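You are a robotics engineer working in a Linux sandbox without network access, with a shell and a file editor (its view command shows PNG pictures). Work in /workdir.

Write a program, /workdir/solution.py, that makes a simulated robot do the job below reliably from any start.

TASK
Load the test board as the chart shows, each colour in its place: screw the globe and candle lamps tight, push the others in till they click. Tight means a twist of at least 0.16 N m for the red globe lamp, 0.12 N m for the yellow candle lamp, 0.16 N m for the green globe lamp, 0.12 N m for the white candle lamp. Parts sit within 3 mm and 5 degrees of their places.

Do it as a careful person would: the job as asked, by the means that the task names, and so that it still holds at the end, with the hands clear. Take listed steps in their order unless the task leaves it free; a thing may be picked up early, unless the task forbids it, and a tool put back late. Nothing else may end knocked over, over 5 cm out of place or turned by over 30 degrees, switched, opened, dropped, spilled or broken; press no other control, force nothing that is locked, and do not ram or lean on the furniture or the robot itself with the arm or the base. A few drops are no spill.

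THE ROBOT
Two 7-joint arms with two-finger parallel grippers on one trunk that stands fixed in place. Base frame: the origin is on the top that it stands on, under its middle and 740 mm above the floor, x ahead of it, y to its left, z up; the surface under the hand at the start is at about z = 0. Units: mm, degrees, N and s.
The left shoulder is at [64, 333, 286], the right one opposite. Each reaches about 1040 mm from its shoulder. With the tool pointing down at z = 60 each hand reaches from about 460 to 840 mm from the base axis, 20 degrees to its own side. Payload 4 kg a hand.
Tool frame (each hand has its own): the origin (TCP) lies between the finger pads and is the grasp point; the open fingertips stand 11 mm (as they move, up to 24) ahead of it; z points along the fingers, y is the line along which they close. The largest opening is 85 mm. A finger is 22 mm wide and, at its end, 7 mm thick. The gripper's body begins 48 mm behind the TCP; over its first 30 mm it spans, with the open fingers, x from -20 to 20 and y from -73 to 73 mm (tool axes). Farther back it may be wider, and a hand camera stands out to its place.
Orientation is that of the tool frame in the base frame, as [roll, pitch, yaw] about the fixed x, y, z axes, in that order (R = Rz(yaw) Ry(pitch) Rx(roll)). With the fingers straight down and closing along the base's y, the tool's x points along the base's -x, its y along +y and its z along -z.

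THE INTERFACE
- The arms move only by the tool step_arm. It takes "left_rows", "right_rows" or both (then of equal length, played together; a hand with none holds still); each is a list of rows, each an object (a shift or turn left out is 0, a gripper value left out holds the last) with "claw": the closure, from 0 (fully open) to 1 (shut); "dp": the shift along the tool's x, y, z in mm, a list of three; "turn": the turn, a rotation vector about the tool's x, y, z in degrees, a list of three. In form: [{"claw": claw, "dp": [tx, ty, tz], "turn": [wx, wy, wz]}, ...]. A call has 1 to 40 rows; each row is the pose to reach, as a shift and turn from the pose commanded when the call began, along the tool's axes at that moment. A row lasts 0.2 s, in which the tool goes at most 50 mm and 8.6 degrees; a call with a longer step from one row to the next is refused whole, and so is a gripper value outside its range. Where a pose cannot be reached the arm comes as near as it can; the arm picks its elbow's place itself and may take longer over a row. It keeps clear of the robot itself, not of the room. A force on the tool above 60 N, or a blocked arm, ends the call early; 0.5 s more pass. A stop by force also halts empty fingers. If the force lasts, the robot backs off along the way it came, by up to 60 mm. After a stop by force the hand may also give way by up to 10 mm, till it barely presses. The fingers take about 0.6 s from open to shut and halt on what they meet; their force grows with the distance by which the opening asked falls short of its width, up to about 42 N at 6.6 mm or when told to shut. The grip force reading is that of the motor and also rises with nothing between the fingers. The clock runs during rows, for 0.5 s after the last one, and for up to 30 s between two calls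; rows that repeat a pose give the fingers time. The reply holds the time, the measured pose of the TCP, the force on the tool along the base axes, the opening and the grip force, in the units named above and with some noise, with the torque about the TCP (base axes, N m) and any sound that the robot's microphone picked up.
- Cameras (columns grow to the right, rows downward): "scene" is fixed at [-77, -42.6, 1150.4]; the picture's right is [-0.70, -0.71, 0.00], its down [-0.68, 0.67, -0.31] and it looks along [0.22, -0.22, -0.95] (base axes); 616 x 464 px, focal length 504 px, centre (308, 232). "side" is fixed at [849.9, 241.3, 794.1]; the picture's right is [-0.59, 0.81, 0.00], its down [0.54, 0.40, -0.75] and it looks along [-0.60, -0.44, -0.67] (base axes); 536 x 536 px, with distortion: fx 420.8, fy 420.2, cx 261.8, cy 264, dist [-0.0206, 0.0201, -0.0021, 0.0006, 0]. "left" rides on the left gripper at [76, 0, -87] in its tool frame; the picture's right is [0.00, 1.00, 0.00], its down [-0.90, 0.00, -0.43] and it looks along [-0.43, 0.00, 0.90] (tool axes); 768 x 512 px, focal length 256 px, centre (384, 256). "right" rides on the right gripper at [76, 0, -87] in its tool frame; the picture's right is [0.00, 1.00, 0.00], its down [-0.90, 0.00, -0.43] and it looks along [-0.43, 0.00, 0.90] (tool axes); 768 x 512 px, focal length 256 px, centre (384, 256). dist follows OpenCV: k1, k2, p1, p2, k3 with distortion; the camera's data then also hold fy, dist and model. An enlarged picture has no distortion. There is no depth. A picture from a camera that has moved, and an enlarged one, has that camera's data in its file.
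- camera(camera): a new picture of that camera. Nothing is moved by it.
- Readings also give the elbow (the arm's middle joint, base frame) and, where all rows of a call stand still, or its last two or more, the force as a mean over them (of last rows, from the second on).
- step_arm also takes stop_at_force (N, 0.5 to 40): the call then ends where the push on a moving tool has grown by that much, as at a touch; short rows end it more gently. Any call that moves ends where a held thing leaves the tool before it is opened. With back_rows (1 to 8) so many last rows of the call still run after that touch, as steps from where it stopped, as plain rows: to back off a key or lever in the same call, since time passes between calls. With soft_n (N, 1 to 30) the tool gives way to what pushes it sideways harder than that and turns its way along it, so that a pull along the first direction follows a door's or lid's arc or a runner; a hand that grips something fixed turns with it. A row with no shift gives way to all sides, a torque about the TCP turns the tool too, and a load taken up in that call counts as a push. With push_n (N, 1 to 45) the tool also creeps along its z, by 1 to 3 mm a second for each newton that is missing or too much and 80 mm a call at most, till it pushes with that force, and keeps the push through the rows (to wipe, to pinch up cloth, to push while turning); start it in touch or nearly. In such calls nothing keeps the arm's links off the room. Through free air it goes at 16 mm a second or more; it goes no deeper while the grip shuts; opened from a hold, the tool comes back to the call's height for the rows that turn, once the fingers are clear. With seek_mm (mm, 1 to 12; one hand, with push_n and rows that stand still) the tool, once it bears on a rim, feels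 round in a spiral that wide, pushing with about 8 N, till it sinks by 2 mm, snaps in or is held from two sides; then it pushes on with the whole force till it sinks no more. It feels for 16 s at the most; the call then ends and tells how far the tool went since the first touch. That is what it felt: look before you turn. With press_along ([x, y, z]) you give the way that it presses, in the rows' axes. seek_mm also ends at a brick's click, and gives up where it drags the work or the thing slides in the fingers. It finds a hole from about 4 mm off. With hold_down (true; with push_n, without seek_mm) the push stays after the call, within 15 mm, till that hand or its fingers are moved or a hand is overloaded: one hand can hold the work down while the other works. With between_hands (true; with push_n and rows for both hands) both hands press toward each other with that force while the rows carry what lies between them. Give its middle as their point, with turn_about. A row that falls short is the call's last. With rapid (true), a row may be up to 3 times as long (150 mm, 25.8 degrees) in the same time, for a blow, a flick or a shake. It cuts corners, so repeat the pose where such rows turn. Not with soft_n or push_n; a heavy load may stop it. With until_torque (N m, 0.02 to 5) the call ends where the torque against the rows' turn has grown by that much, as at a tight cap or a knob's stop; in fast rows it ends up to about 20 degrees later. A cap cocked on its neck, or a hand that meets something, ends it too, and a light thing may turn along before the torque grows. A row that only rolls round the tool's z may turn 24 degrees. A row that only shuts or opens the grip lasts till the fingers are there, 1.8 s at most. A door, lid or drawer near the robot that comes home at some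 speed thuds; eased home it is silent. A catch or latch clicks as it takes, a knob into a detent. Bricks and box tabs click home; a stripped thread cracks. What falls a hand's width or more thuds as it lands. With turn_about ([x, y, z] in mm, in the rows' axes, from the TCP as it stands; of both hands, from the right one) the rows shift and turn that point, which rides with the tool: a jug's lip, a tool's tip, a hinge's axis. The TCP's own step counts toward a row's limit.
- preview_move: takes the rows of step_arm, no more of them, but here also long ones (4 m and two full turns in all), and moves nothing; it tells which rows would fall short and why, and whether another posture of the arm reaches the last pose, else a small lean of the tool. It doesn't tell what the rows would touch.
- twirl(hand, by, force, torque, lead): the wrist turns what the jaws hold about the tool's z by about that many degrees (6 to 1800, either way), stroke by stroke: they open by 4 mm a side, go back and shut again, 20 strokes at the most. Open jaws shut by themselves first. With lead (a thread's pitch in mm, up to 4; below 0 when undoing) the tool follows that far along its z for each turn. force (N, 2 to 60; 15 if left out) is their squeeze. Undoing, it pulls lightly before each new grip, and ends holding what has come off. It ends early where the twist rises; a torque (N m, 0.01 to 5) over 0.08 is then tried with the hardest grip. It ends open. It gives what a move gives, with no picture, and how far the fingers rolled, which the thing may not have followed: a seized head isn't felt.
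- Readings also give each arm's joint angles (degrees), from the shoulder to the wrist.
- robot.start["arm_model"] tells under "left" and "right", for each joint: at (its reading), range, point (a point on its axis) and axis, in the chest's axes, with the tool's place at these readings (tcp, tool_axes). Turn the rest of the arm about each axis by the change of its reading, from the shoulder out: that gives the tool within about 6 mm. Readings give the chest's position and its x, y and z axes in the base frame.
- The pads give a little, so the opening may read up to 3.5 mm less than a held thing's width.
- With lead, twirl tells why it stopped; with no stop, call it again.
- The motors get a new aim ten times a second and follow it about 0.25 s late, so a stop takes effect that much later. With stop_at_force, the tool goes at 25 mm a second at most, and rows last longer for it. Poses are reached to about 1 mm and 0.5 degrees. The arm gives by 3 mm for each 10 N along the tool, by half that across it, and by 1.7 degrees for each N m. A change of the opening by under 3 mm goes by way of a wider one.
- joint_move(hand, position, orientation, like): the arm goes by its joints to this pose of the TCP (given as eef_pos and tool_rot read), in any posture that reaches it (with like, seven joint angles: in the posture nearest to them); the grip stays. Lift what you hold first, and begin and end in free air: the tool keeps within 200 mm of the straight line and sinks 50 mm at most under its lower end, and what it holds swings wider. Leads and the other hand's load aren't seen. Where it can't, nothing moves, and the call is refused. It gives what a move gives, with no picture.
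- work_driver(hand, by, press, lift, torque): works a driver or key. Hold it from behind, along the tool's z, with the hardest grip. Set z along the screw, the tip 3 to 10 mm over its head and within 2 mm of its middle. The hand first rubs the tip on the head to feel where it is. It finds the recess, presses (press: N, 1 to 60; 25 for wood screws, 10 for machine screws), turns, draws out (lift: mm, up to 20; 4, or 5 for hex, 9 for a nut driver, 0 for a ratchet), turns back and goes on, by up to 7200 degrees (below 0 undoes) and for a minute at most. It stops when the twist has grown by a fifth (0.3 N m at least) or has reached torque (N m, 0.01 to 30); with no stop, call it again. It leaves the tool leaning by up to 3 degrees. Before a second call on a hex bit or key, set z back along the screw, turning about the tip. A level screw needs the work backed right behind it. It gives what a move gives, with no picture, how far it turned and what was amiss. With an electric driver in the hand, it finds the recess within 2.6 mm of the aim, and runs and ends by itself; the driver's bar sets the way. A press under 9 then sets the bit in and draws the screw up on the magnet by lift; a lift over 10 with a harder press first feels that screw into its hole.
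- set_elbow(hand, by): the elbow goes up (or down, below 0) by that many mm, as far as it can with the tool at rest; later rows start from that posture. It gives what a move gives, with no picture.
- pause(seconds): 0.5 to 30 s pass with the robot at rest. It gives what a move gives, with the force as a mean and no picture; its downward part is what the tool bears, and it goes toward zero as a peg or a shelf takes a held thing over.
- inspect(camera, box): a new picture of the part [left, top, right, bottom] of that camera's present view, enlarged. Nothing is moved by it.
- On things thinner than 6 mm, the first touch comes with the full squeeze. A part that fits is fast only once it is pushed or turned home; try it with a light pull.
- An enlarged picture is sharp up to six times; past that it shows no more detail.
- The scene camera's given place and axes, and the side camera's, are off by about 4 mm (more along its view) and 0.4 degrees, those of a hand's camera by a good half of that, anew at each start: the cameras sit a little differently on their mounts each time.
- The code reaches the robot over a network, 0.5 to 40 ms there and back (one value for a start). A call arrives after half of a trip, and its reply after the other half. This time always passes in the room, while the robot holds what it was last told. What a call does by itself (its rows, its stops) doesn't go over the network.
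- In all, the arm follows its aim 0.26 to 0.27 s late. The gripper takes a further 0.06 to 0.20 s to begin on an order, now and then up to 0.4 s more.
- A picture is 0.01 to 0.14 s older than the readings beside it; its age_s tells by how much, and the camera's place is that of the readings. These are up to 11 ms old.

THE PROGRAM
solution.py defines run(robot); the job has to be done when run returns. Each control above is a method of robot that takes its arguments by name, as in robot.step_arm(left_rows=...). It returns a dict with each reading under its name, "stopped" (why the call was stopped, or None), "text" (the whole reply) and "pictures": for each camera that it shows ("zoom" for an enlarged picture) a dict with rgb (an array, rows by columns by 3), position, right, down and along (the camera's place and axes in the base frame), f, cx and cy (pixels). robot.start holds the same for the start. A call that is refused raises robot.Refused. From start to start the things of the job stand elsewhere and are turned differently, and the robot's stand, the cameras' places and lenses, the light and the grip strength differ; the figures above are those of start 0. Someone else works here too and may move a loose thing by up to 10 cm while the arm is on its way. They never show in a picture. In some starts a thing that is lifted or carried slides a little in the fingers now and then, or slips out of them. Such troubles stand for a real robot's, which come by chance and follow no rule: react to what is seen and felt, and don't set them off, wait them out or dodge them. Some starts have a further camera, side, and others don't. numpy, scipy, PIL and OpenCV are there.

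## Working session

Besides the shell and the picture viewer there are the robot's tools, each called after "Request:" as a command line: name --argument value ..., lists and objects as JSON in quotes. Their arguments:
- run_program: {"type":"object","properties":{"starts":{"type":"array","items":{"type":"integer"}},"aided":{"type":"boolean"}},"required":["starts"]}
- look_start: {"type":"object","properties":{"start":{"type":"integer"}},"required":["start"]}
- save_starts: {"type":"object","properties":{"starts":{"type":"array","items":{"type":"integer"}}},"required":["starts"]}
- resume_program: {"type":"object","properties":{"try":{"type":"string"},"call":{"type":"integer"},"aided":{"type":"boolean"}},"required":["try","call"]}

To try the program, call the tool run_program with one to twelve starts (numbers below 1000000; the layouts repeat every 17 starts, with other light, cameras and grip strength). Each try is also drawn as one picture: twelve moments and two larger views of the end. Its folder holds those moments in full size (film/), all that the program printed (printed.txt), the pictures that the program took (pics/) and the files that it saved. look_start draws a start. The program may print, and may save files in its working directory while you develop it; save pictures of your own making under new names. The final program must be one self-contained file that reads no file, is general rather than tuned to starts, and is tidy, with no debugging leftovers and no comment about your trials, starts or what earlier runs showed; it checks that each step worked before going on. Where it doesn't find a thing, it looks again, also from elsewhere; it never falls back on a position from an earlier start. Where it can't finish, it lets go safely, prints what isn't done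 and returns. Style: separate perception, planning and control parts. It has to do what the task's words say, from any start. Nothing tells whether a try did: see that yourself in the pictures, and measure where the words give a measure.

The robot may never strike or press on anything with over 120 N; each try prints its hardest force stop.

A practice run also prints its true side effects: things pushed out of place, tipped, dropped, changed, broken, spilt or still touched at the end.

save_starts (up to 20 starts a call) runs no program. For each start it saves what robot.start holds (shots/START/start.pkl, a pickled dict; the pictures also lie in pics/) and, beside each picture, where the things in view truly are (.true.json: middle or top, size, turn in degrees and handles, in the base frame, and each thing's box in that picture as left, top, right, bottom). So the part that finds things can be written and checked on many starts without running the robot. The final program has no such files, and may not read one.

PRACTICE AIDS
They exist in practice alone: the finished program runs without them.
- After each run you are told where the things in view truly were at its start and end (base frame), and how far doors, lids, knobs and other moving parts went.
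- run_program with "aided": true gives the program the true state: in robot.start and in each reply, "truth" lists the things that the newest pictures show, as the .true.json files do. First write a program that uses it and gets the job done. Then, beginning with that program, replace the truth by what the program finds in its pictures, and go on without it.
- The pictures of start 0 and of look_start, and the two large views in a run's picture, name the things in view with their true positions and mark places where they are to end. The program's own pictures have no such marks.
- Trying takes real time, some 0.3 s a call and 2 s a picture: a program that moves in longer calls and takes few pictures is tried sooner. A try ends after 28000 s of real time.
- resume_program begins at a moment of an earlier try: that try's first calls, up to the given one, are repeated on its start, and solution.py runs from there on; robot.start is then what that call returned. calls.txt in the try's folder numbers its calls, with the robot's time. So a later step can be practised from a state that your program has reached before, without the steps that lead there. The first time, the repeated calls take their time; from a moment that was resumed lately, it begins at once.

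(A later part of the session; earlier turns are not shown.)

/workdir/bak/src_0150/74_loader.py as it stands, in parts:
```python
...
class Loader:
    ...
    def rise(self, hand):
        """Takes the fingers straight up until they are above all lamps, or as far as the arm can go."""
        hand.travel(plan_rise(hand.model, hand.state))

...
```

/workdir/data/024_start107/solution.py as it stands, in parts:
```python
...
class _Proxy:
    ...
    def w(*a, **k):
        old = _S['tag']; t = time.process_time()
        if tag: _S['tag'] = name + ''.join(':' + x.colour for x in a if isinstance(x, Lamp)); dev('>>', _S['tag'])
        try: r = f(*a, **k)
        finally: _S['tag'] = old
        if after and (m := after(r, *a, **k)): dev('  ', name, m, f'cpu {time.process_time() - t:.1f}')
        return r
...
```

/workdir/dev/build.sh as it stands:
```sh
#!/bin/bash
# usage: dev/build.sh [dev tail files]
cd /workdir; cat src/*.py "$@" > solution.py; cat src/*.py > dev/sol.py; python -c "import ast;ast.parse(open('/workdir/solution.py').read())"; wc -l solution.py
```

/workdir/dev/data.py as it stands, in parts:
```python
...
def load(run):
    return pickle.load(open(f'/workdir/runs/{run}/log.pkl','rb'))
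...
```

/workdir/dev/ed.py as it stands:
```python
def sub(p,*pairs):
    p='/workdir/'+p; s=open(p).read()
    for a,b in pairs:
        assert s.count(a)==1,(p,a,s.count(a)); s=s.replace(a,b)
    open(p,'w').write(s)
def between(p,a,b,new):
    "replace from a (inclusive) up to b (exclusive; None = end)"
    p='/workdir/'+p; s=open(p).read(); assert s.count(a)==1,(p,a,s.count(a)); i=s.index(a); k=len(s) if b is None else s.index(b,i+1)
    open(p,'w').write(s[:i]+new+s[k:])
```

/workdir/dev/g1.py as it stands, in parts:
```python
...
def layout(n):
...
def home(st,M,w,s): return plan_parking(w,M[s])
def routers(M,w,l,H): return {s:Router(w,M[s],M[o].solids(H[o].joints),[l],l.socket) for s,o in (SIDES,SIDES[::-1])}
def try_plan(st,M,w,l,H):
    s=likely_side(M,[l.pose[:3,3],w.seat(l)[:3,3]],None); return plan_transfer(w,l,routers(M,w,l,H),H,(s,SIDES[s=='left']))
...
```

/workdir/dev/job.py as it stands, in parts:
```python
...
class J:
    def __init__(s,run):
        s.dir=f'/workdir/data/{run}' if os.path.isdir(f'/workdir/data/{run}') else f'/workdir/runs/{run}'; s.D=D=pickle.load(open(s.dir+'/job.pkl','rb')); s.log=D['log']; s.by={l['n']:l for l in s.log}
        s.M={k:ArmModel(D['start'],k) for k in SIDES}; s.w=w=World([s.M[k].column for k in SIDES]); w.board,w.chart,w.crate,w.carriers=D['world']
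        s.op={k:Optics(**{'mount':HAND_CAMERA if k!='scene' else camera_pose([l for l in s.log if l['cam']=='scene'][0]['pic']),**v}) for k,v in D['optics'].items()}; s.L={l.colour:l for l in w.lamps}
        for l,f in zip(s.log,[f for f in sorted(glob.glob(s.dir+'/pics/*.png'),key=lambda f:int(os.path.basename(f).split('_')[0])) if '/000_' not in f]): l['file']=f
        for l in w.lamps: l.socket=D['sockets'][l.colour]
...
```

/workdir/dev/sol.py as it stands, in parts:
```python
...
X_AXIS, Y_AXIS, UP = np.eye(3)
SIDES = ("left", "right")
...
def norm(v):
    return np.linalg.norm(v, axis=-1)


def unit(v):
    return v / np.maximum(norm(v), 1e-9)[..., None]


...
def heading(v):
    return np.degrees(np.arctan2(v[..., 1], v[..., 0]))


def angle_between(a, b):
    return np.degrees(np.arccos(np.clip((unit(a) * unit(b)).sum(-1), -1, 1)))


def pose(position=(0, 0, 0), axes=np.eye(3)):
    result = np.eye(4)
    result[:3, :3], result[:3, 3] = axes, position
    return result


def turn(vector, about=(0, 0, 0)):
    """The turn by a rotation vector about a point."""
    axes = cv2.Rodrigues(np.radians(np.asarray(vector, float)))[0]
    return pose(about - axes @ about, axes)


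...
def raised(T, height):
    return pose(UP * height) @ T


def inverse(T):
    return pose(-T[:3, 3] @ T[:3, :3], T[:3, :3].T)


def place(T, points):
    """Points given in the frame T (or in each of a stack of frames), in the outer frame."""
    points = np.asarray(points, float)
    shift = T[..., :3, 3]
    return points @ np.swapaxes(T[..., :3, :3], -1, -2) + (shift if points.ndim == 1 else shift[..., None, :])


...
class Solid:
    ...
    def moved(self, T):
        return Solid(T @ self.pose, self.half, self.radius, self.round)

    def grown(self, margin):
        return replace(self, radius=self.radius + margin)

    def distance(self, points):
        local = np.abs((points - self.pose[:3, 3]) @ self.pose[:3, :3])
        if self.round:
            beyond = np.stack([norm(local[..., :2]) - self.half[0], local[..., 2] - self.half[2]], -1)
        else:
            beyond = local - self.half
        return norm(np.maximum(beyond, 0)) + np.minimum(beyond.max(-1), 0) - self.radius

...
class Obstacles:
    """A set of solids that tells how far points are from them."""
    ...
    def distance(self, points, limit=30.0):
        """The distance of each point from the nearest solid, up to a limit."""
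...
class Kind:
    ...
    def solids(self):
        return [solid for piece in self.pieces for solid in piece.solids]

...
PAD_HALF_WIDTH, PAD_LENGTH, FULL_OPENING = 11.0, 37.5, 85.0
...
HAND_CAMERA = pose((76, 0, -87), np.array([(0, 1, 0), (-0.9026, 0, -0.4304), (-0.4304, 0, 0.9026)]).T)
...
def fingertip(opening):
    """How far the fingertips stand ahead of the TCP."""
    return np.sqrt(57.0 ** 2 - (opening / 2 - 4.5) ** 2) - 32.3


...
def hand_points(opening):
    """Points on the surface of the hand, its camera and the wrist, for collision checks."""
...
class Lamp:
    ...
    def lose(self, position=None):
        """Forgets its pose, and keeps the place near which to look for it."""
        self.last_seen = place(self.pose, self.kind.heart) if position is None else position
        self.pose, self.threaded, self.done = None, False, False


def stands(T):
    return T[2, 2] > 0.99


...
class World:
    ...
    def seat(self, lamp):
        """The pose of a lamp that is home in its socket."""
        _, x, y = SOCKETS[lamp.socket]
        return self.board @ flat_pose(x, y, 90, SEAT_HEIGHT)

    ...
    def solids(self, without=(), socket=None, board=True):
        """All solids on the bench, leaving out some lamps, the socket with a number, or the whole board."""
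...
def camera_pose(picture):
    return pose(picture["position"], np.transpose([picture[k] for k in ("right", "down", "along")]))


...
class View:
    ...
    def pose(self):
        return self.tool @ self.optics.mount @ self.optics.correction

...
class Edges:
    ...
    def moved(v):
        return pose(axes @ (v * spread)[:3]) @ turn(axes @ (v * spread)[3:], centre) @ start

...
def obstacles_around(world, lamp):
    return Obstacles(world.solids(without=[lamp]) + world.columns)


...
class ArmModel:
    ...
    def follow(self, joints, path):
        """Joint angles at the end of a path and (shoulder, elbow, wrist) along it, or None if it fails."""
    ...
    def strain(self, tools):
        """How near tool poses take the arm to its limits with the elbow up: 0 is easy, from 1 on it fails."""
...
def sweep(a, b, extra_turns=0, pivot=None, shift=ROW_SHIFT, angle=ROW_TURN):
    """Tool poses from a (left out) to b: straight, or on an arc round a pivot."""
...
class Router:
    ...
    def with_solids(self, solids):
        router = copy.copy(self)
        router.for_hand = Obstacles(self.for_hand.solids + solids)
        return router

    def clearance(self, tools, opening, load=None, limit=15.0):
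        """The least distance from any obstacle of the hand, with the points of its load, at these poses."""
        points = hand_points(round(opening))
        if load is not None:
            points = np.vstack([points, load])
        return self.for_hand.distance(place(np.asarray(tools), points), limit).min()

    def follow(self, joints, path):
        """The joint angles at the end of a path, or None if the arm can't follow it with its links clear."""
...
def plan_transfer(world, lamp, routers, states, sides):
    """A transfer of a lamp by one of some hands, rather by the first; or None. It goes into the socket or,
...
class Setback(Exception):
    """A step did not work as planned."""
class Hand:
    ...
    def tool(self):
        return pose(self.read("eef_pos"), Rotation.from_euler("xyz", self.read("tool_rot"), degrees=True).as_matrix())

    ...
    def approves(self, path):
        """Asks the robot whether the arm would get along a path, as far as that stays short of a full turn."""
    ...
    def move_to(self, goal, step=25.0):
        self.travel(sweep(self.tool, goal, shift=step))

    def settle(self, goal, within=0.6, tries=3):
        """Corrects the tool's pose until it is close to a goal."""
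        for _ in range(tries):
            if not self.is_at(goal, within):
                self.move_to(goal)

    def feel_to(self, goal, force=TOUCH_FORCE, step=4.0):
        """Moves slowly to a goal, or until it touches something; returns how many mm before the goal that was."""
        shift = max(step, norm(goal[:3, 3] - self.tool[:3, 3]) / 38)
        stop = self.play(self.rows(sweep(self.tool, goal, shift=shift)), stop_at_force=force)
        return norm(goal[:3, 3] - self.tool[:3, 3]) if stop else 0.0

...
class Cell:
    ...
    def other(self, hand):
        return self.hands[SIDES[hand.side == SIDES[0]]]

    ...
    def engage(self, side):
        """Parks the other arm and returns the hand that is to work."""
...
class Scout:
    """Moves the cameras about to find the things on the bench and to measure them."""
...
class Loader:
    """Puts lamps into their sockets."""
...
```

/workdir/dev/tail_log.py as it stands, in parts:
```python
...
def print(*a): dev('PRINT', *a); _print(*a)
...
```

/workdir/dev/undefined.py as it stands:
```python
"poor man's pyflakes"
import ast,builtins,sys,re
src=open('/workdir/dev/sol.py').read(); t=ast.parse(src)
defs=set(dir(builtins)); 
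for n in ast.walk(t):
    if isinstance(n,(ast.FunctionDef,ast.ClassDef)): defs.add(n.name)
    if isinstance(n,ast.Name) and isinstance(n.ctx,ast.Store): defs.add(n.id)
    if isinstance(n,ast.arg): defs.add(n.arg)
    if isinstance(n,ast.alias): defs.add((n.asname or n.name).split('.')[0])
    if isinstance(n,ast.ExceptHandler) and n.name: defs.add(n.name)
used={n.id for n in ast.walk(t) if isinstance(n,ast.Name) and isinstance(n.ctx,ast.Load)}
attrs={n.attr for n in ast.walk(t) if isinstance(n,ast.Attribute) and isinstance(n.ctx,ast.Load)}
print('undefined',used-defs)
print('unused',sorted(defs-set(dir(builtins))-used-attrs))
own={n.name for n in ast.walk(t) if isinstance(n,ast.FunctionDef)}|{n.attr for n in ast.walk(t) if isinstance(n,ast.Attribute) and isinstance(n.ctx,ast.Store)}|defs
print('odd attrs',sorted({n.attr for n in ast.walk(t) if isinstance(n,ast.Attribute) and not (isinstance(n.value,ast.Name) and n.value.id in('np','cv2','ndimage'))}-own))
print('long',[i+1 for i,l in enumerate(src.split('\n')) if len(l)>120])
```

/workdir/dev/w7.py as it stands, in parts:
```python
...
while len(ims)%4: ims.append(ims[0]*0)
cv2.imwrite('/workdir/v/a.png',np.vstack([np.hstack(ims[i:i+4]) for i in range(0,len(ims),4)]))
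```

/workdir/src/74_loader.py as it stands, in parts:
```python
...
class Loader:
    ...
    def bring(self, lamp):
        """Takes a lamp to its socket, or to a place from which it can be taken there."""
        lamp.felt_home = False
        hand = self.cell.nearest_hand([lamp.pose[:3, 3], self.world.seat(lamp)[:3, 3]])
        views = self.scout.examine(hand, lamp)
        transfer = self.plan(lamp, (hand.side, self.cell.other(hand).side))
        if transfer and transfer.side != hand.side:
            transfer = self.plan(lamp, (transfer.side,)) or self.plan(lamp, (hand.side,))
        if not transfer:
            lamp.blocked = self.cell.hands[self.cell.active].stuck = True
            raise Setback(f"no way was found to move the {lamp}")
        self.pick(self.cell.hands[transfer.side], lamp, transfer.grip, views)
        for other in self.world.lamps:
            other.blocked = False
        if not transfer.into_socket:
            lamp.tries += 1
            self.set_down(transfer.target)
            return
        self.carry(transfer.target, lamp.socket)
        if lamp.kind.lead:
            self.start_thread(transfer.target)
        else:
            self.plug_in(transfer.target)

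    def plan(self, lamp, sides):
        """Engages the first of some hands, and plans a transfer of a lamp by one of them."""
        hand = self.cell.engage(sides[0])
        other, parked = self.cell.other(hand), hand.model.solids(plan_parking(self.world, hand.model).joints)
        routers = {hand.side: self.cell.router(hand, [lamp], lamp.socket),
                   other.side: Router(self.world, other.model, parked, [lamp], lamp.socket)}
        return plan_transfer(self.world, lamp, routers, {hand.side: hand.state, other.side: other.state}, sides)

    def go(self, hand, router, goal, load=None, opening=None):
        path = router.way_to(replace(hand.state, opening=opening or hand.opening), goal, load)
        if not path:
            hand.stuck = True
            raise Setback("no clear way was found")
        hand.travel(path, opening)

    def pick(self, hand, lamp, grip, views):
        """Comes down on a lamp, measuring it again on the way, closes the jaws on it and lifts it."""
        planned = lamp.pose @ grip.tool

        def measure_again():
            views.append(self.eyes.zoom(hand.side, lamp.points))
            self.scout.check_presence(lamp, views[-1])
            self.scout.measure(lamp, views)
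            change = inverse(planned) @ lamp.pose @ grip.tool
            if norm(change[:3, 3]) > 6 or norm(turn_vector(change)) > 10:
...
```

```bash
cd /workdir/dev; cat > ../src/50_pushes.py <<'E'
PUSH_OPENING = 4        # of the jaws, when the fingers push a lamp


@dataclass(eq=False)
class Push:
    """A plan to slide a lamp along the bench with the fingers of one hand."""
    side: str
    above: np.ndarray       # the tool pose from which the fingers come down
    behind: np.ndarray      # the tool pose from which they push
    shift: np.ndarray


def slides(world, lamp):
    """Yields (cost, shift) for the straight ways on which a lamp can slide to where it has more room."""
    skin, things = place(lamp.pose, lamp.kind.skin), obstacles_around(world, lamp)
    by_arms = Obstacles(column.grown(35) for column in world.columns)
    for bearing in range(0, 360, 15):
        shifts = np.arange(0, 101, 10)[:, None] * place(turn(UP * bearing), X_AXIS)
        gaps, arm_gaps = (solids.distance(skin + shifts[:, None], 45.0).min(1) for solids in (things, by_arms))
        costs = norm(shifts) / 60 - np.minimum(gaps, arm_gaps) / 8
        costs += norm(skin.mean(0) + shifts - world.board[:3, 3]) / 300
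        free = (np.minimum.accumulate(gaps) > min(gaps[0], 8.0) - 2) & (norm(shifts) > 25)
        if free.any():
            yield min(zip(costs[free], shifts[free]), key=first)


def pushing_frames(point):
    """Tool poses, upright or leaning in all directions, with the fingertips just above a point."""
    frames = np.array([turn(UP * yaw) @ turn(X_AXIS * 180) @ turn(Y_AXIS * lean)
                       for yaw in range(0, 360, 30) for lean in (0, 24, -24, 42, -42, 54, -54)])
    lift = 3.5 + PAD_HALF_WIDTH * np.abs(frames[:, 2, :1])
    frames[:, :3, 3] = point + UP * lift - frames[:, :3, 2] * fingertip(PUSH_OPENING)
    return frames


def plan_push(world, lamp, routers, states):
    """A push through the middle of a lamp that no hand can take where it is; or None."""
    skin, hand = place(lamp.pose, lamp.kind.skin), hand_points(PUSH_OPENING)
    own, fingers = Obstacles(solid.moved(lamp.pose) for solid in lamp.kind.solids), hand[hand[:, 2] > -20]
    frames = pushing_frames(np.append(skin.mean(0)[:2], max(skin[:, 2].min(), 0)))
    random, options = np.random.default_rng(lamp.tries), []
    for (cost, shift), (side, router) in itertools.product(list(slides(world, lamp)), routers.items()):
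        ends = [pose(-unit(shift) * 40) @ frames, pose(shift - unit(shift) * 20) @ frames]
        strains = np.max([router.model.strain(raised(T, z)) for T in ends for z in (0, 70)], axis=0)
        costs = cost + 2.5 * strains ** 2 + 3 * (1 + frames[:, 2, 2]) + random.uniform(0, 0.5)
        usable = (strains < 0.95) & (frames[:, :3, 2] @ unit(shift) > -0.45)
        options += [(costs[i], side, frames[i], shift) for i in np.flatnonzero(usable)]
    for _, side, frame, shift in sorted(options, key=first):
        router, backs = routers[side], np.arange(100, 0, -2.5)[:, None] * -unit(shift)
        clear = np.minimum.accumulate(own.distance(place(frame, fingers) + backs[:, None], 6.0).min(1)) > 4
        behind = pose(backs[clear.sum() - 1]) @ frame
        above = raised(behind, np.ptp(skin[:, 2]) + 18)
        stroke = sweep(above, behind, shift=15) + sweep(behind, pose(shift) @ behind, shift=10)
        coming = router.with_solids(own.solids)
        if coming.clearance([behind], PUSH_OPENING) < 2 or router.clearance(stroke, PUSH_OPENING) < 2:
            continue
        route = coming.route(replace(states[side], opening=PUSH_OPENING), above)
        if route and router.follow(route[1], stroke) is not None and router.approves(route[0] + stroke):
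            return Push(side, above, behind, shift)
    return None


E
tail -c 200 ../src/48_sockets.py | cat -A | tail -4; cat > g12.py <<'E'
"pushes for the stored failures"
from g4 import *
ims=[]
for f in sorted(glob.glob('/workdir/data/fails/fail_*.pkl')):
    n,c,state=pickle.load(open(f,'rb')); st,M,w=layout(n); H={s:home(st,M,w,s) for s in SIDES}
    for k,(p,d) in zip(w.lamps,state): k.pose,k.done=p,d
    L=[k for k in w.lamps if k.colour==c][0]; o=f[25:-4]; h=place(L.pose,L.kind.heart)
    for L.tries in (2,3,4):
        t=time.time(); P=plan_push(w,L,routers(M,w,L,H),H); o+=' | %.0fs '%(time.time()-t)
        if not P: o+='no push'; break
        L.pose=pose(P.shift-4*unit(P.shift))@L.pose; tr=try_plan(st,M,w,L,H)
        o+=f'{P.side[0]} lean {angle_between(P.behind[:3,2],-UP):.0f} head {heading(P.behind[:3,2]):.0f} shift {P.shift[:2]} -> '+(f'{tr.side[0]}{tr.grip.lean:.0f} {tr.into_socket}' if tr else 'X')
        if tr: break
    print(o,flush=True)
E
cd ..; cat src/*.py > dev/sol.py; cd dev; OMP_NUM_THREADS=1 timeout 550 python g12.py
```

```text
    hold = lamp.kind.holds[0]$
    return model.upright(lamp.pose[:3, 3] + UP * (hold.heights[0] + fingertip(hold.width) - 14), roll)$
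$
$
11_1_purple | 3s r lean 24 head -0 shift [ -8. -29.] -> l124 False
12_1_teal | 1s r lean 24 head -180 shift [ 16. -58.] -> l110 False
1_1_white | 1s r lean 42 head 90 shift [80.  0.] -> r138 False
3_1_teal | 3s no push
5_1_black | 2s l lean 24 head -90 shift [-29.  -8.] -> l110 False
7_1_black | 0s r lean 24 head 150 shift [-50. -87.] -> r36 True
9_0_blue | 1s r lean 42 head 150 shift [-50. -87.] -> r126 False
```

```bash
cd /workdir/dev; python - <<'E'
from ed import *
sub('src/74_loader.py',
('''        if not transfer:
            lamp.blocked = self.cell.hands[self.cell.active].stuck = True
            raise Setback(f"no way was found to move the {lamp}")
''','''        if not transfer:
            push = lamp.tries >= 2 and plan_push(self.world, lamp, *self.planning_setup(lamp, hand.side))
            if push:
                self.push_out(lamp, push)
                return
            lamp.blocked = self.cell.hands[self.cell.active].stuck = True
            raise Setback(f"no way was found to move the {lamp}")
'''),
('''    def plan(self, lamp, sides):
        """Engages the first of some hands, and plans a transfer of a lamp by one of them."""
        hand = self.cell.engage(sides[0])
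''','''    def planning_setup(self, lamp, side):
        """Engages a hand. Returns, for both sides, the routers for work on a lamp and the states of the arms."""
        hand = self.cell.engage(side)
'''),
('''        return plan_transfer(self.world, lamp, routers, {hand.side: hand.state, other.side: other.state}, sides)
''','''        return routers, {hand.side: hand.state, other.side: other.state}

    def plan(self, lamp, sides):
        """Engages the first of some hands, and plans a transfer of a lamp by one of them."""
        return plan_transfer(self.world, lamp, *self.planning_setup(lamp, sides[0]), sides)
'''),
('''    def pick(self, hand, lamp, grip, views):
''','''    def push_out(self, lamp, push):
        """Slides a lamp gently out of a tight corner. Where it has gone is then looked for."""
        hand = self.cell.engage(push.side)
        self.go(hand, self.cell.router(hand), push.above, opening=PUSH_OPENING)
        hand.settle(push.above, within=1.0, tries=2)
        if hand.feel_to(push.behind, force=3) > 4:
            raise Setback(f"the hand met something on its way to the {lamp}")
        hand.feel_to(pose(push.shift) @ push.behind, force=5)
        lamp.tries += 1
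        lamp.blocked = False
        lamp.lose(place(lamp.pose, lamp.kind.heart) + hand.tool[:3, 3] - push.behind[:3, 3])
        hand.move_to(pose(-6 * unit(push.shift)) @ hand.tool)
        hand.rise()

    def pick(self, hand, lamp, grip, views):
'''))
E
cd ..; dev/build.sh; cd dev; python undefined.py | grep -v odd
```

```text
2682 solution.py
undefined set()
unused ['_', '__init__', '__str__', 'run']
long []
```

Request:
run_program --starts '[17009]'

```text
start 17009: the program ran to its end; ended at 657 s after 476 calls; force stops 0; side effects: none; picture: runs/034_start17009/film.png
truly, at the start (base frame, mm): blue spot lamp middle [216.0, -360.0, 24.0], turned 84.0 degrees; orange spot lamp middle [212.0, 65.0, 24.0], turned -67.0 degrees; pink capsule lamp middle [556.0, -326.0, 29.0], turned 42.0 degrees; purple capsule lamp middle [209.0, 315.0, 29.0], turned -5.0 degrees; red globe lamp middle [337.0, -347.0, 36.0], turned -155.0 degrees; yellow candle lamp middle [506.0, 222.0, 47.0], turned -9.0 degrees; green globe lamp middle [403.0, 90.0, 44.0], turned -109.0 degrees; white candle lamp middle [238.0, -618.0, 47.0], turned 104.0 degrees; black tube lamp middle [421.0, 289.0, 51.0], turned 86.0 degrees; teal tube lamp middle [131.0, -510.0, 51.0], turned -143.0 degrees; loading chart middle [552.0, -45.0, 133.0], turned -90.0 degrees; lamp carrier middle [310.0, -465.0, 13.0], turned -90.0 degrees; parts crate middle [620.0, -610.0, 45.0], turned -92.0 degrees
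truly, at the end (base frame, mm): blue spot lamp middle [249.0, -120.0, 52.0], turned -91.0 degrees; orange spot lamp middle [249.0, -240.0, 52.0], turned -89.0 degrees; pink capsule lamp middle [249.0, -60.0, 57.0], turned 91.0 degrees; purple capsule lamp middle [249.0, -180.0, 57.0], turned 90.0 degrees; red globe lamp middle [325.0, -24.0, 72.0], turned 31.0 degrees; yellow candle lamp middle [325.0, -108.0, 75.0], turned -50.0 degrees; green globe lamp middle [325.0, -192.0, 72.0], turned -136.0 degrees; white candle lamp middle [325.0, -276.0, 75.0], turned 174.0 degrees; black tube lamp middle [249.0, 0.0, 79.0], turned 90.0 degrees; teal tube lamp middle [249.0, -300.0, 79.0], turned -90.0 degrees
All lamps are in their sockets.
```

```bash
cd /workdir; cat dev/tail_topple.py | cut -c1-200 | head -40; grep -l -i resum dev/*.py; sed -n 625,640p runs/033_start17009/calls.txt | tr '\n' ';'; sed -n 560,570p runs/033_start17009/calls.txt | tr '\n' ';'
```

```text
_pt = plan_transfer; _stage = {}; _rng = np.random.default_rng()
def plan_transfer(world, lamp, routers, states, sides):
    st = _stage.setdefault(lamp.colour, dict(go=stands(lamp.pose) and _rng.random() < {CAPSULE: 1, SPOT: 0.6}.get(lamp.kind, 0.35), ts=None, was=lamp.pose))
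    if not st['go']: return _pt(world, lamp, routers, states, sides)
    if st['ts'] is None:
        ob, ts = obstacles_around(world, lamp), []
        for _ in range(400):
            b = _rng.uniform(0, 6.3); xy = lamp.pose[:2, 3] + _rng.uniform(50, 100) * np.array([np.cos(b), np.sin(b)])
            if ob.distance(np.array([[*xy, 10.], [*xy, 40.]]), 60).min() > 45: break
        for _ in range(12):
            T = turn(UP * _rng.uniform(0, 360)) @ turn(Y_AXIS * 22) @ turn(UP * _rng.uniform(0, 360)); ts.append(pose((*xy, 0)) @ raised(T, -place(T, lamp.kind.corners)[:, 2].min()))
        st['ts'] = np.array(ts)
    r = TransferPlanner(lamp.kind, lamp.pose, routers, states).best(st['ts'], False, sides)
    if r is None: st['go'] = False; return _pt(world, lamp, routers, states, sides)
    return r
_sd = Loader.set_down
def _s(self, target):
    lamp = self.load.lamp; _sd(self, target); st = _stage[lamp.colour]
    if st['go']:
        st['go'] = False; lamp.tries = 0; lamp.pose = st['was']; dev('TOPPLED', lamp.colour, target[:3, 3])
Loader.set_down = _s
_nl = next_lamp; _last = []
625 930.6 s inspect;626 933.2 s preview_move;627 936.5 s step_arm;628 936.5 s inspect;629 939.4 s set_elbow;630 941.7 s step_arm;631 945.1 s step_arm;632 949.1 s joint_move;633 949.2 s preview_move;634 953.5 s step_arm;635 953.5 s inspect;636 953.6 s preview_move;637 958.1 s step_arm;560 821.5 s step_arm;561 821.5 s inspect;562 824.6 s set_elbow;563 826.9 s step_arm;564 830.1 s step_arm;565 834.3 s joint_move;566 834.3 s preview_move;567 838.6 s step_arm;568 838.6 s camera;569 838.6 s inspect;570 838.7 s preview_move;
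```

Request:
save_starts --starts '[17009]'

```text
shots/17009: start.pkl, pics/000_scene.true.json, pics/000_right.true.json, pics/000_left.true.json, pics/000_side.true.json
```

```bash
cd /workdir; cat > dev/tail_resume.py <<'E'

import pickle
_run, _survey, _po = run, Scout.survey, Loader.push_out
class _R:
    def __init__(s, robot):
        s.r = robot; saved = pickle.load(open('/workdir/shots/17009/start.pkl', 'rb'))
        s.start = {**saved, **robot.start, 'pictures': saved['pictures']}
    def __getattr__(s, k): return getattr(s.r, k)
def _s(self):
    _survey(self)
    for l in self.world.lamps:
        if l.colour != 'blue': l.pose, l.done = self.world.seat(l), True
        else: l.tries = 1; print('blue', None if l.pose is None else np.round(l.pose[:3, 2:].T, 1))
def _p(self, lamp, push):
    print('PUSH', lamp, np.round(lamp.pose[:3, 3]), push.side, np.round(push.behind[:3, 2:].T, 1), np.round(push.shift)); _po(self, lamp, push); print(' to', np.round(lamp.last_seen))
Scout.survey, Loader.push_out = _s, _p
def run(robot): _run(_R(robot))
E
dev/build.sh dev/tail_resume.py
```

```text
2699 solution.py
```

Request:
resume_program --try "033_start17009" --call 567

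```text
start 17009: the program ran to its end; ended at 1233 s after 253 calls; force stops 0; side effects: none; picture: runs/036_start17009/film.png
truly, at the start (base frame, mm): blue spot lamp middle [216.0, -360.0, 24.0], turned 84.0 degrees; orange spot lamp middle [212.0, 65.0, 24.0], turned -67.0 degrees; pink capsule lamp middle [556.0, -326.0, 29.0], turned 42.0 degrees; purple capsule lamp middle [209.0, 315.0, 29.0], turned -5.0 degrees; red globe lamp middle [337.0, -347.0, 36.0], turned -155.0 degrees; yellow candle lamp middle [506.0, 222.0, 47.0], turned -9.0 degrees; green globe lamp middle [403.0, 90.0, 44.0], turned -109.0 degrees; white candle lamp middle [238.0, -618.0, 47.0], turned 104.0 degrees; black tube lamp middle [421.0, 289.0, 51.0], turned 86.0 degrees; teal tube lamp middle [131.0, -510.0, 51.0], turned -143.0 degrees; loading chart middle [552.0, -45.0, 133.0], turned -90.0 degrees; lamp carrier middle [310.0, -465.0, 13.0], turned -90.0 degrees; parts crate middle [620.0, -610.0, 45.0], turned -92.0 degrees
truly, at the end (base frame, mm): blue spot lamp middle [249.0, -120.0, 52.0], turned 90.0 degrees; orange spot lamp middle [249.0, -240.0, 52.0], turned -90.0 degrees; pink capsule lamp middle [249.0, -60.0, 57.0], turned 91.0 degrees; purple capsule lamp middle [249.0, -180.0, 57.0], turned 91.0 degrees; red globe lamp middle [325.0, -24.0, 72.0], turned 34.0 degrees; yellow candle lamp middle [325.0, -108.0, 75.0], turned -60.0 degrees; green globe lamp middle [325.0, -192.0, 72.0], turned -141.0 degrees; white candle lamp middle [325.0, -276.0, 75.0], turned 166.0 degrees; black tube lamp middle [249.0, 0.0, 79.0], turned 90.0 degrees; teal tube lamp middle [249.0, -300.0, 79.0], turned -89.0 degrees
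blue None
Setback: no way was found to move the blue spot lamp.
PUSH blue spot lamp [ 114. -383.   47.] right [[-6.000e-01  3.000e-01 -7.000e-01]
 [ 1.498e+02 -3.547e+02  2.920e+01]] [-50. -87.   0.]
 to [  64. -470.    7.]
Setback: the arm fell short of a pose.
All lamps are in their sockets.
```

```bash
cd /workdir/dev; head -3 ../runs/036_start17009/calls.txt; wc -l ../runs/036_start17009/calls.txt; ls ../runs/036_start17009/pics | head -3;  python - <<'E'
from job import *
d='/workdir/runs/036_start17009/'; fs=[f for f in sorted(glob.glob(d+'pics/*.png'),key=lambda f:int(os.path.basename(f).split('_')[0])) if '/000_' not in f and 'scene' not in f]
ims=[]
for f in fs[-30:]:
    p=json.load(open(f[:-3]+'json')); tool=pose(p['position'],Rotation.from_matrix(camera_pose(p)[:3,:3]).as_matrix())@inverse(HAND_CAMERA)
    a=cv2.resize(cv2.imread(f),(240,160),interpolation=cv2.INTER_AREA); cv2.putText(a,os.path.basename(f)[:3]+' %.0f %.0f %.0f L%.0f'%(*tool[:3,3],angle_between(tool[:3,2],-UP)),(2,12),0,0.42,(0,255,255),1); ims.append(a)
cv2.imwrite('/workdir/v/a.png',np.vstack([np.hstack(ims[i:i+5]) for i in range(0,30,5)]))
E
```

```text
1 1.3 s step_arm
2 1.3 s camera
3 1.3 s camera
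820 ../runs/036_start17009/calls.txt
619_left.json
619_left.png
620_right.json
```

View /workdir/v/a.png

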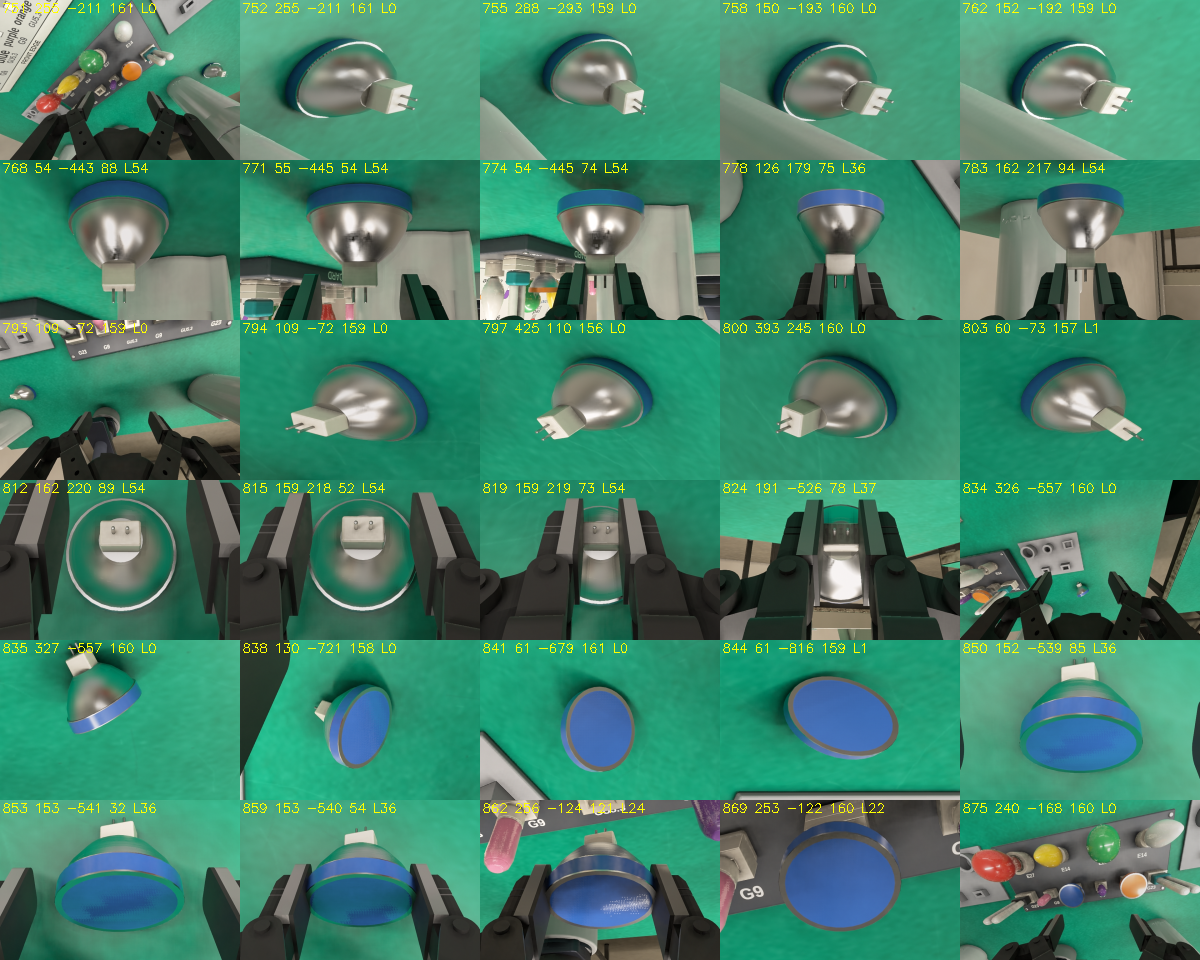

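```bash
cd /workdir; cat > dev/tail_push.py <<'E'

_pt, _po, _fa, _pushed = plan_transfer, Loader.push_out, Scout.find_again, set()
def plan_transfer(world, lamp, routers, states, sides):
    if not stands(lamp.pose) and not _pushed:
        lamp.tries = max(lamp.tries, 2); _pushed.add(lamp.colour); return None
    return _pt(world, lamp, routers, states, sides)
def _p(self, lamp, push):
    print('PUSH', lamp, np.round(place(lamp.pose, lamp.kind.heart)), 'axis %.0f' % heading(lamp.pose[:3, 2]), push.side, 'lean %.0f' % angle_between(push.behind[:3, 2], -UP), np.round(push.shift), end='')
    _po(self, lamp, push); print(' expected', np.round(lamp.last_seen))
def _f(self, lamp):
    _fa(self, lamp); print(' found', lamp, np.round(place(lamp.pose, lamp.kind.heart)), 'axis %.0f' % heading(lamp.pose[:3, 2]))
Loader.push_out, Scout.find_again = _p, _f
E
dev/build.sh dev/tail_push.py; rm -rf bak/src_1950; cp -r src bak/src_1950
```

```text
2694 solution.py
```

Request:
run_program --starts '[17018,17021,17022,17028,17029,17033]'

```text
start 17018: the program ran to its end; ended at 786 s after 565 calls; force stops 0; side effects: none; picture: runs/037_start17018/film.png
truly, at the start (base frame, mm): blue spot lamp middle [359.0, -641.0, 24.0], turned 173.0 degrees; orange spot lamp middle [378.0, -65.0, 24.0], turned -115.0 degrees; pink capsule lamp middle [294.0, -343.0, 27.0], turned -108.0 degrees; purple capsule lamp middle [120.0, 17.0, 29.0], turned 95.0 degrees; red globe lamp middle [415.0, -315.0, 44.0], turned 7.0 degrees; yellow candle lamp middle [532.0, 244.0, 47.0], turned 15.0 degrees; green globe lamp middle [85.0, 169.0, 44.0], turned -37.0 degrees; white candle lamp middle [140.0, -419.0, 47.0], turned 80.0 degrees; black tube lamp middle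 [420.0, 58.0, 51.0], turned -20.0 degrees; teal tube lamp middle [407.0, -203.0, 51.0], turned 47.0 degrees; loading chart middle [573.0, -138.0, 133.0], turned -94.0 degrees; lamp carrier middle [329.0, -455.0, 13.0], turned -89.0 degrees; parts crate middle [620.0, -610.0, 45.0], turned -92.0 degrees; lamp carrier middle [310.0, 165.0, 13.0], turned -90.0 degrees
truly, at the end (base frame, mm): blue spot lamp middle [249.0, -120.0, 52.0], turned -91.0 degrees; orange spot lamp middle [249.0, -240.0, 52.0], turned -90.0 degrees; pink capsule lamp middle [249.0, -60.0, 57.0], turned -88.0 degrees; purple capsule lamp middle [249.0, -180.0, 57.0], turned 90.0 degrees; red globe lamp middle [325.0, -24.0, 72.0], turned 59.0 degrees; yellow candle lamp middle [325.0, -108.0, 75.0], turned -40.0 degrees; green globe lamp middle [325.0, -192.0, 72.0], turned -89.0 degrees; white candle lamp middle [325.0, -276.0, 75.0], turned -160.0 degrees; black tube lamp middle [249.0, 0.0, 79.0], turned -90.0 degrees; teal tube lamp middle [249.0, -300.0, 79.0], turned 90.0 degrees
Setback: no way was found to move the pink capsule lamp.
Setback: the teal tube lamp is not quite where it was.
All lamps are in their sockets.

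start 17021: the program ran to its end; ended at 744 s after 543 calls; force stops 0; side effects: none; picture: runs/037_start17021/film.png
truly, at the start (base frame, mm): blue spot lamp middle [198.0, -558.0, 24.0], turned 8.0 degrees; orange spot lamp middle [251.0, 63.0, 24.0], turned 73.0 degrees; pink capsule lamp middle [228.0, -624.0, 29.0], turned 109.0 degrees; purple capsule lamp middle [439.0, 118.0, 29.0], turned -120.0 degrees; red globe lamp middle [402.0, -296.0, 44.0], turned 64.0 degrees; yellow candle lamp middle [358.0, 309.0, 47.0], turned 54.0 degrees; green globe lamp middle [80.0, 107.0, 44.0], turned -18.0 degrees; white candle lamp middle [191.0, -461.0, 18.0], turned -152.0 degrees; black tube lamp middle [417.0, -55.0, 51.0], turned -15.0 degrees; teal tube lamp middle [412.0, -405.0, 51.0], turned -161.0 degrees; loading chart middle [580.0, -208.0, 133.0], turned -99.0 degrees; lamp carrier middle [310.0, 165.0, 13.0], turned -90.0 degrees; lamp carrier middle [310.0, -465.0, 13.0], turned -90.0 degrees
truly, at the end (base frame, mm): blue spot lamp middle [249.0, -120.0, 52.0], turned 90.0 degrees; orange spot lamp middle [249.0, -240.0, 52.0], turned -90.0 degrees; pink capsule lamp middle [249.0, -60.0, 57.0], turned -91.0 degrees; purple capsule lamp middle [249.0, -180.0, 57.0], turned -89.0 degrees; red globe lamp middle [325.0, -24.0, 72.0], turned 117.0 degrees; yellow candle lamp middle [325.0, -108.0, 75.0], turned -5.0 degrees; green globe lamp middle [325.0, -192.0, 72.0], turned -68.0 degrees; white candle lamp middle [325.0, -276.0, 75.0], turned -3.0 degrees; black tube lamp middle [249.0, 0.0, 79.0], turned 90.0 degrees; teal tube lamp middle [249.0, -300.0, 79.0], turned -90.0 degrees
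PUSH white candle lamp [ 183. -459.   17.] axis 169 right lean 24 [-35. -20.   0.] expected [ 148. -480.   17.]
 found white candle lamp [ 160. -487.   17.] axis 157
All lamps are in their sockets.

start 17022: the program ran to its end; ended at 1085 s after 792 calls; force stops 0; side effects: none; picture: runs/037_start17022/film.png
truly, at the start (base frame, mm): blue spot lamp middle [464.0, -218.0, 24.0], turned 136.0 degrees; orange spot lamp middle [234.0, 437.0, 30.0], turned 0.0 degrees; pink capsule lamp middle [212.0, -97.0, 35.0], turned 29.0 degrees; purple capsule lamp middle [386.0, 217.0, 29.0], turned -169.0 degrees; red globe lamp middle [381.0, -108.0, 44.0], turned -29.0 degrees; yellow candle lamp middle [189.0, 285.0, 47.0], turned -131.0 degrees; green globe lamp middle [423.0, 555.0, 44.0], turned -45.0 degrees; white candle lamp middle [188.0, 74.0, 47.0], turned 35.0 degrees; black tube lamp middle [428.0, 284.0, 8.0], turned -160.0 degrees; teal tube lamp middle [457.0, -131.0, 51.0], turned 81.0 degrees; loading chart middle [573.0, 199.0, 133.0], turned -73.0 degrees; lamp carrier middle [271.0, 522.0, 13.0], turned -71.0 degrees; lamp carrier middle [189.0, -129.0, 13.0], turned -73.0 degrees; parts crate middle [620.0, -260.0, 45.0], turned -92.0 degrees
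truly, at the end (base frame, mm): blue spot lamp middle [249.0, 230.0, 52.0], turned -89.0 degrees; orange spot lamp middle [249.0, 110.0, 52.0], turned -89.0 degrees; pink capsule lamp middle [249.0, 290.0, 57.0], turned 89.0 degrees; purple capsule lamp middle [249.0, 170.0, 57.0], turned 90.0 degrees; red globe lamp middle [325.0, 326.0, 72.0], turned 28.0 degrees; yellow candle lamp middle [325.0, 242.0, 75.0], turned 2.0 degrees; green globe lamp middle [325.0, 158.0, 72.0], turned 75.0 degrees; white candle lamp middle [325.0, 74.0, 75.0], turned 51.0 degrees; black tube lamp middle [249.0, 350.0, 79.0], turned 90.0 degrees; teal tube lamp middle [249.0, 50.0, 79.0], turned 90.0 degrees
PUSH black tube lamp [419. 310.   8.] axis -70 left lean 24 [  8. -29.   0.] expected [427. 282.   9.]
 found black tube lamp [423. 288.   8.] axis -68
Setback: the green globe lamp could not be measured.
 found green globe lamp [487. 507.  19.] axis 145
Setback: the black tube lamp could not be measured.
 found black tube lamp [449. 574.   9.] axis -38
All lamps are in their sockets.

start 17028: the program ran to its end; ended at 914 s after 656 calls; force stops 0; side effects: none; picture: runs/037_start17028/film.png
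truly, at the start (base frame, mm): blue spot lamp middle [126.0, -187.0, 24.0], turned -1.0 degrees; orange spot lamp middle [309.0, 413.0, 30.0], turned 88.0 degrees; pink capsule lamp middle [407.0, 123.0, 29.0], turned -119.0 degrees; purple capsule lamp middle [420.0, 282.0, 29.0], turned -11.0 degrees; red globe lamp middle [404.0, -153.0, 44.0], turned 16.0 degrees; yellow candle lamp middle [374.0, 287.0, 47.0], turned 169.0 degrees; green globe lamp middle [344.0, 537.0, 44.0], turned -145.0 degrees; white candle lamp middle [180.0, 3.0, 47.0], turned 162.0 degrees; black tube lamp middle [423.0, 481.0, 51.0], turned -4.0 degrees; teal tube lamp middle [217.0, -155.0, 8.0], turned -178.0 degrees; loading chart middle [581.0, 77.0, 133.0], turned -100.0 degrees; lamp carrier middle [310.0, 415.0, 13.0], turned -90.0 degrees; lamp carrier middle [310.0, -215.0, 13.0], turned -90.0 degrees
truly, at the end (base frame, mm): blue spot lamp middle [249.0, 130.0, 52.0], turned 90.0 degrees; orange spot lamp middle [249.0, 10.0, 52.0], turned -90.0 degrees; pink capsule lamp middle [249.0, 190.0, 57.0], turned -90.0 degrees; purple capsule lamp middle [249.0, 70.0, 57.0], turned -89.0 degrees; red globe lamp middle [325.0, 226.0, 72.0], turned 53.0 degrees; yellow candle lamp middle [325.0, 142.0, 75.0], turned 107.0 degrees; green globe lamp middle [325.0, 58.0, 72.0], turned 130.0 degrees; white candle lamp middle [325.0, -26.0, 75.0], turned -171.0 degrees; black tube lamp middle [249.0, 250.0, 79.0], turned -90.0 degrees; teal tube lamp middle [249.0, -50.0, 79.0], turned -90.0 degrees
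Setback: no way was found to move the teal tube lamp.
All lamps are in their sockets.

start 17029: the program ran to its end; ended at 929 s after 662 calls; force stops 0; side effects: none; picture: runs/037_start17029/film.png
truly, at the start (base frame, mm): blue spot lamp middle [393.0, 31.0, 24.0], turned 173.0 degrees; orange spot lamp middle [242.0, 557.0, 30.0], turned -40.0 degrees; pink capsule lamp middle [461.0, -88.0, 29.0], turned -12.0 degrees; purple capsule lamp middle [401.0, 434.0, 29.0], turned -55.0 degrees; red globe lamp middle [140.0, 175.0, 20.0], turned 102.0 degrees; yellow candle lamp middle [399.0, 350.0, 47.0], turned 16.0 degrees; green globe lamp middle [428.0, 505.0, 44.0], turned -148.0 degrees; white candle lamp middle [88.0, 42.0, 47.0], turned 82.0 degrees; black tube lamp middle [381.0, 280.0, 51.0], turned 61.0 degrees; teal tube lamp middle [154.0, 17.0, 51.0], turned 79.0 degrees; loading chart middle [556.0, 192.0, 133.0], turned -84.0 degrees; lamp carrier middle [268.0, 472.0, 13.0], turned -88.0 degrees; lamp carrier middle [310.0, -165.0, 13.0], turned -90.0 degrees
truly, at the end (base frame, mm): blue spot lamp middle [249.0, 180.0, 52.0], turned -90.0 degrees; orange spot lamp middle [249.0, 60.0, 52.0], turned -89.0 degrees; pink capsule lamp middle [249.0, 240.0, 57.0], turned 91.0 degrees; purple capsule lamp middle [249.0, 120.0, 57.0], turned -90.0 degrees; red globe lamp middle [325.0, 276.0, 72.0], turned -54.0 degrees; yellow candle lamp middle [325.0, 192.0, 75.0], turned -16.0 degrees; green globe lamp middle [325.0, 108.0, 72.0], turned 146.0 degrees; white candle lamp middle [325.0, 24.0, 75.0], turned 107.0 degrees; black tube lamp middle [249.0, 300.0, 79.0], turned 90.0 degrees; teal tube lamp middle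 [249.0, 0.0, 79.0], turned 90.0 degrees
PUSH red globe lamp [120. 176.  26.] axis 180 right lean 0 [-26. -15.   0.] expected [ 93. 160.  26.]
 found red globe lamp [120. 161.  26.] axis -176
All lamps are in their sockets.

start 17033: the program ran to its end; ended at 823 s after 570 calls; force stops 0; side effects: none; picture: runs/037_start17033/film.png
truly, at the start (base frame, mm): blue spot lamp middle [288.0, -355.0, 17.0], turned -40.0 degrees; orange spot lamp middle [386.0, 175.0, 24.0], turned 104.0 degrees; pink capsule lamp middle [152.0, -76.0, 29.0], turned 166.0 degrees; purple capsule lamp middle [145.0, 370.0, 29.0], turned 110.0 degrees; red globe lamp middle [320.0, -213.0, 44.0], turned -56.0 degrees; yellow candle lamp middle [115.0, 126.0, 47.0], turned 157.0 degrees; green globe lamp middle [450.0, 287.0, 44.0], turned 79.0 degrees; white candle lamp middle [228.0, -396.0, 47.0], turned 15.0 degrees; black tube lamp middle [141.0, 271.0, 51.0], turned -59.0 degrees; teal tube lamp middle [234.0, -279.0, 51.0], turned 53.0 degrees; loading chart middle [585.0, -82.0, 133.0], turned -82.0 degrees; lamp carrier middle [362.0, -328.0, 13.0], turned -94.0 degrees; parts crate middle [620.0, -460.0, 45.0], turned -92.0 degrees; lamp carrier middle [310.0, 315.0, 13.0], turned -90.0 degrees
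truly, at the end (base frame, mm): blue spot lamp middle [249.0, 30.0, 52.0], turned 87.0 degrees; orange spot lamp middle [249.0, -90.0, 52.0], turned 90.0 degrees; pink capsule lamp middle [249.0, 90.0, 57.0], turned -89.0 degrees; purple capsule lamp middle [249.0, -30.0, 57.0], turned -91.0 degrees; red globe lamp middle [325.0, 126.0, 72.0], turned -27.0 degrees; yellow candle lamp middle [325.0, 42.0, 75.0], turned 134.0 degrees; green globe lamp middle [325.0, -42.0, 72.0], turned 38.0 degrees; white candle lamp middle [325.0, -126.0, 75.0], turned 22.0 degrees; black tube lamp middle [249.0, 150.0, 79.0], turned 90.0 degrees; teal tube lamp middle [249.0, -150.0, 79.0], turned 89.0 degrees
PUSH blue spot lamp [ 275. -367.   23.] axis -136 right lean 24 [ 8. 29.  0.] expected [ 283. -338.   24.]
 found blue spot lamp [ 277. -349.   24.] axis -103
All lamps are in their sockets.
```

```bash
cd /workdir/dev; python - <<'E'
from ed import *
sub('src/50_pushes.py',('costs = norm(shifts) / 60 - np.minimum(gaps, arm_gaps) / 8','costs = np.abs(norm(shifts) - 50) / 60 - np.minimum(gaps, arm_gaps) / 8'))
E
cd ..; dev/build.sh; cd dev; python undefined.py | grep -v odd; OMP_NUM_THREADS=1 timeout 500 python g12.py; cd ..; md5sum solution.py; tail -5 solution.py; sed -n '/def bring/,/def pick/p' src/74_loader.py
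```

```text
2682 solution.py
undefined set()
unused ['_', '__init__', '__str__', 'run']
long []
11_1_purple | 4s r lean 24 head -0 shift [-13. -48.] -> l124 False
12_1_teal | 1s r lean 24 head -180 shift [ 16. -58.] -> l110 False
1_1_white | 1s r lean 42 head 90 shift [80.  0.] -> r138 False
3_1_teal | 4s no push
5_1_black | 4s l lean 24 head -90 shift [-29.  -8.] -> l110 False
7_1_black | 0s r lean 24 head 150 shift [-50. -87.] -> r36 True
9_0_blue | 1s r lean 42 head 150 shift [-50. -87.] -> r126 False
e4c897b0d149d5d076b5cef442a4d4eb  solution.py
def run(robot):
    cell = Cell(robot)
    load_board(cell)
    left = [str(lamp) for lamp in cell.world.lamps if not lamp.done]
    print("Not done: " + ", ".join(left) + "." if left else "All lamps are in their sockets.")
    def bring(self, lamp):
        """Takes a lamp to its socket, or to a place from which it can be taken there."""
        lamp.felt_home = False
        hand = self.cell.nearest_hand([lamp.pose[:3, 3], self.world.seat(lamp)[:3, 3]])
        views = self.scout.examine(hand, lamp)
        transfer = self.plan(lamp, (hand.side, self.cell.other(hand).side))
        if transfer and transfer.side != hand.side:
            transfer = self.plan(lamp, (transfer.side,)) or self.plan(lamp, (hand.side,))
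        if not transfer:
            push = lamp.tries >= 2 and plan_push(self.world, lamp, *self.planning_setup(lamp, hand.side))
            if push:
                self.push_out(lamp, push)
                return
            lamp.blocked = self.cell.hands[self.cell.active].stuck = True
            raise Setback(f"no way was found to move the {lamp}")
        self.pick(self.cell.hands[transfer.side], lamp, transfer.grip, views)
        for other in self.world.lamps:
            other.blocked = False
        if not transfer.into_socket:
            lamp.tries += 1
            self.set_down(transfer.target)
            return
        self.carry(transfer.target, lamp.socket)
        if lamp.kind.lead:
            self.start_thread(transfer.target)
        else:
            self.plug_in(transfer.target)

    def planning_setup(self, lamp, side):
        """Engages a hand. Returns, for both sides, the routers for work on a lamp and the states of the arms."""
        hand = self.cell.engage(side)
        other, parked = self.cell.other(hand), hand.model.solids(plan_parking(self.world, hand.model).joints)
        routers = {hand.side: self.cell.router(hand, [lamp], lamp.socket),
                   other.side: Router(self.world, other.model, parked, [lamp], lamp.socket)}
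        return routers, {hand.side: hand.state, other.side: other.state}

    def plan(self, lamp, sides):
        """Engages the first of some hands, and plans a transfer of a lamp by one of them."""
        return plan_transfer(self.world, lamp, *self.planning_setup(lamp, sides[0]), sides)

    def go(self, hand, router, goal, load=None, opening=None):
        path = router.way_to(replace(hand.state, opening=opening or hand.opening), goal, load)
        if not path:
            hand.stuck = True
            raise Setback("no clear way was found")
        hand.travel(path, opening)

    def push_out(self, lamp, push):
        """Slides a lamp gently out of a tight corner. Where it has gone is then looked for."""
        hand = self.cell.engage(push.side)
        self.go(hand, self.cell.router(hand), push.above, opening=PUSH_OPENING)
        hand.settle(push.above, within=1.0, tries=2)
        if hand.feel_to(push.behind, force=3) > 4:
            raise Setback(f"the hand met something on its way to the {lamp}")
        hand.feel_to(pose(push.shift) @ push.behind, force=5)
        lamp.tries += 1
        lamp.blocked = False
        lamp.lose(place(lamp.pose, lamp.kind.heart) + hand.tool[:3, 3] - push.behind[:3, 3])
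        hand.move_to(pose(-6 * unit(push.shift)) @ hand.tool)
        hand.rise()

    def pick(self, hand, lamp, grip, views):
```

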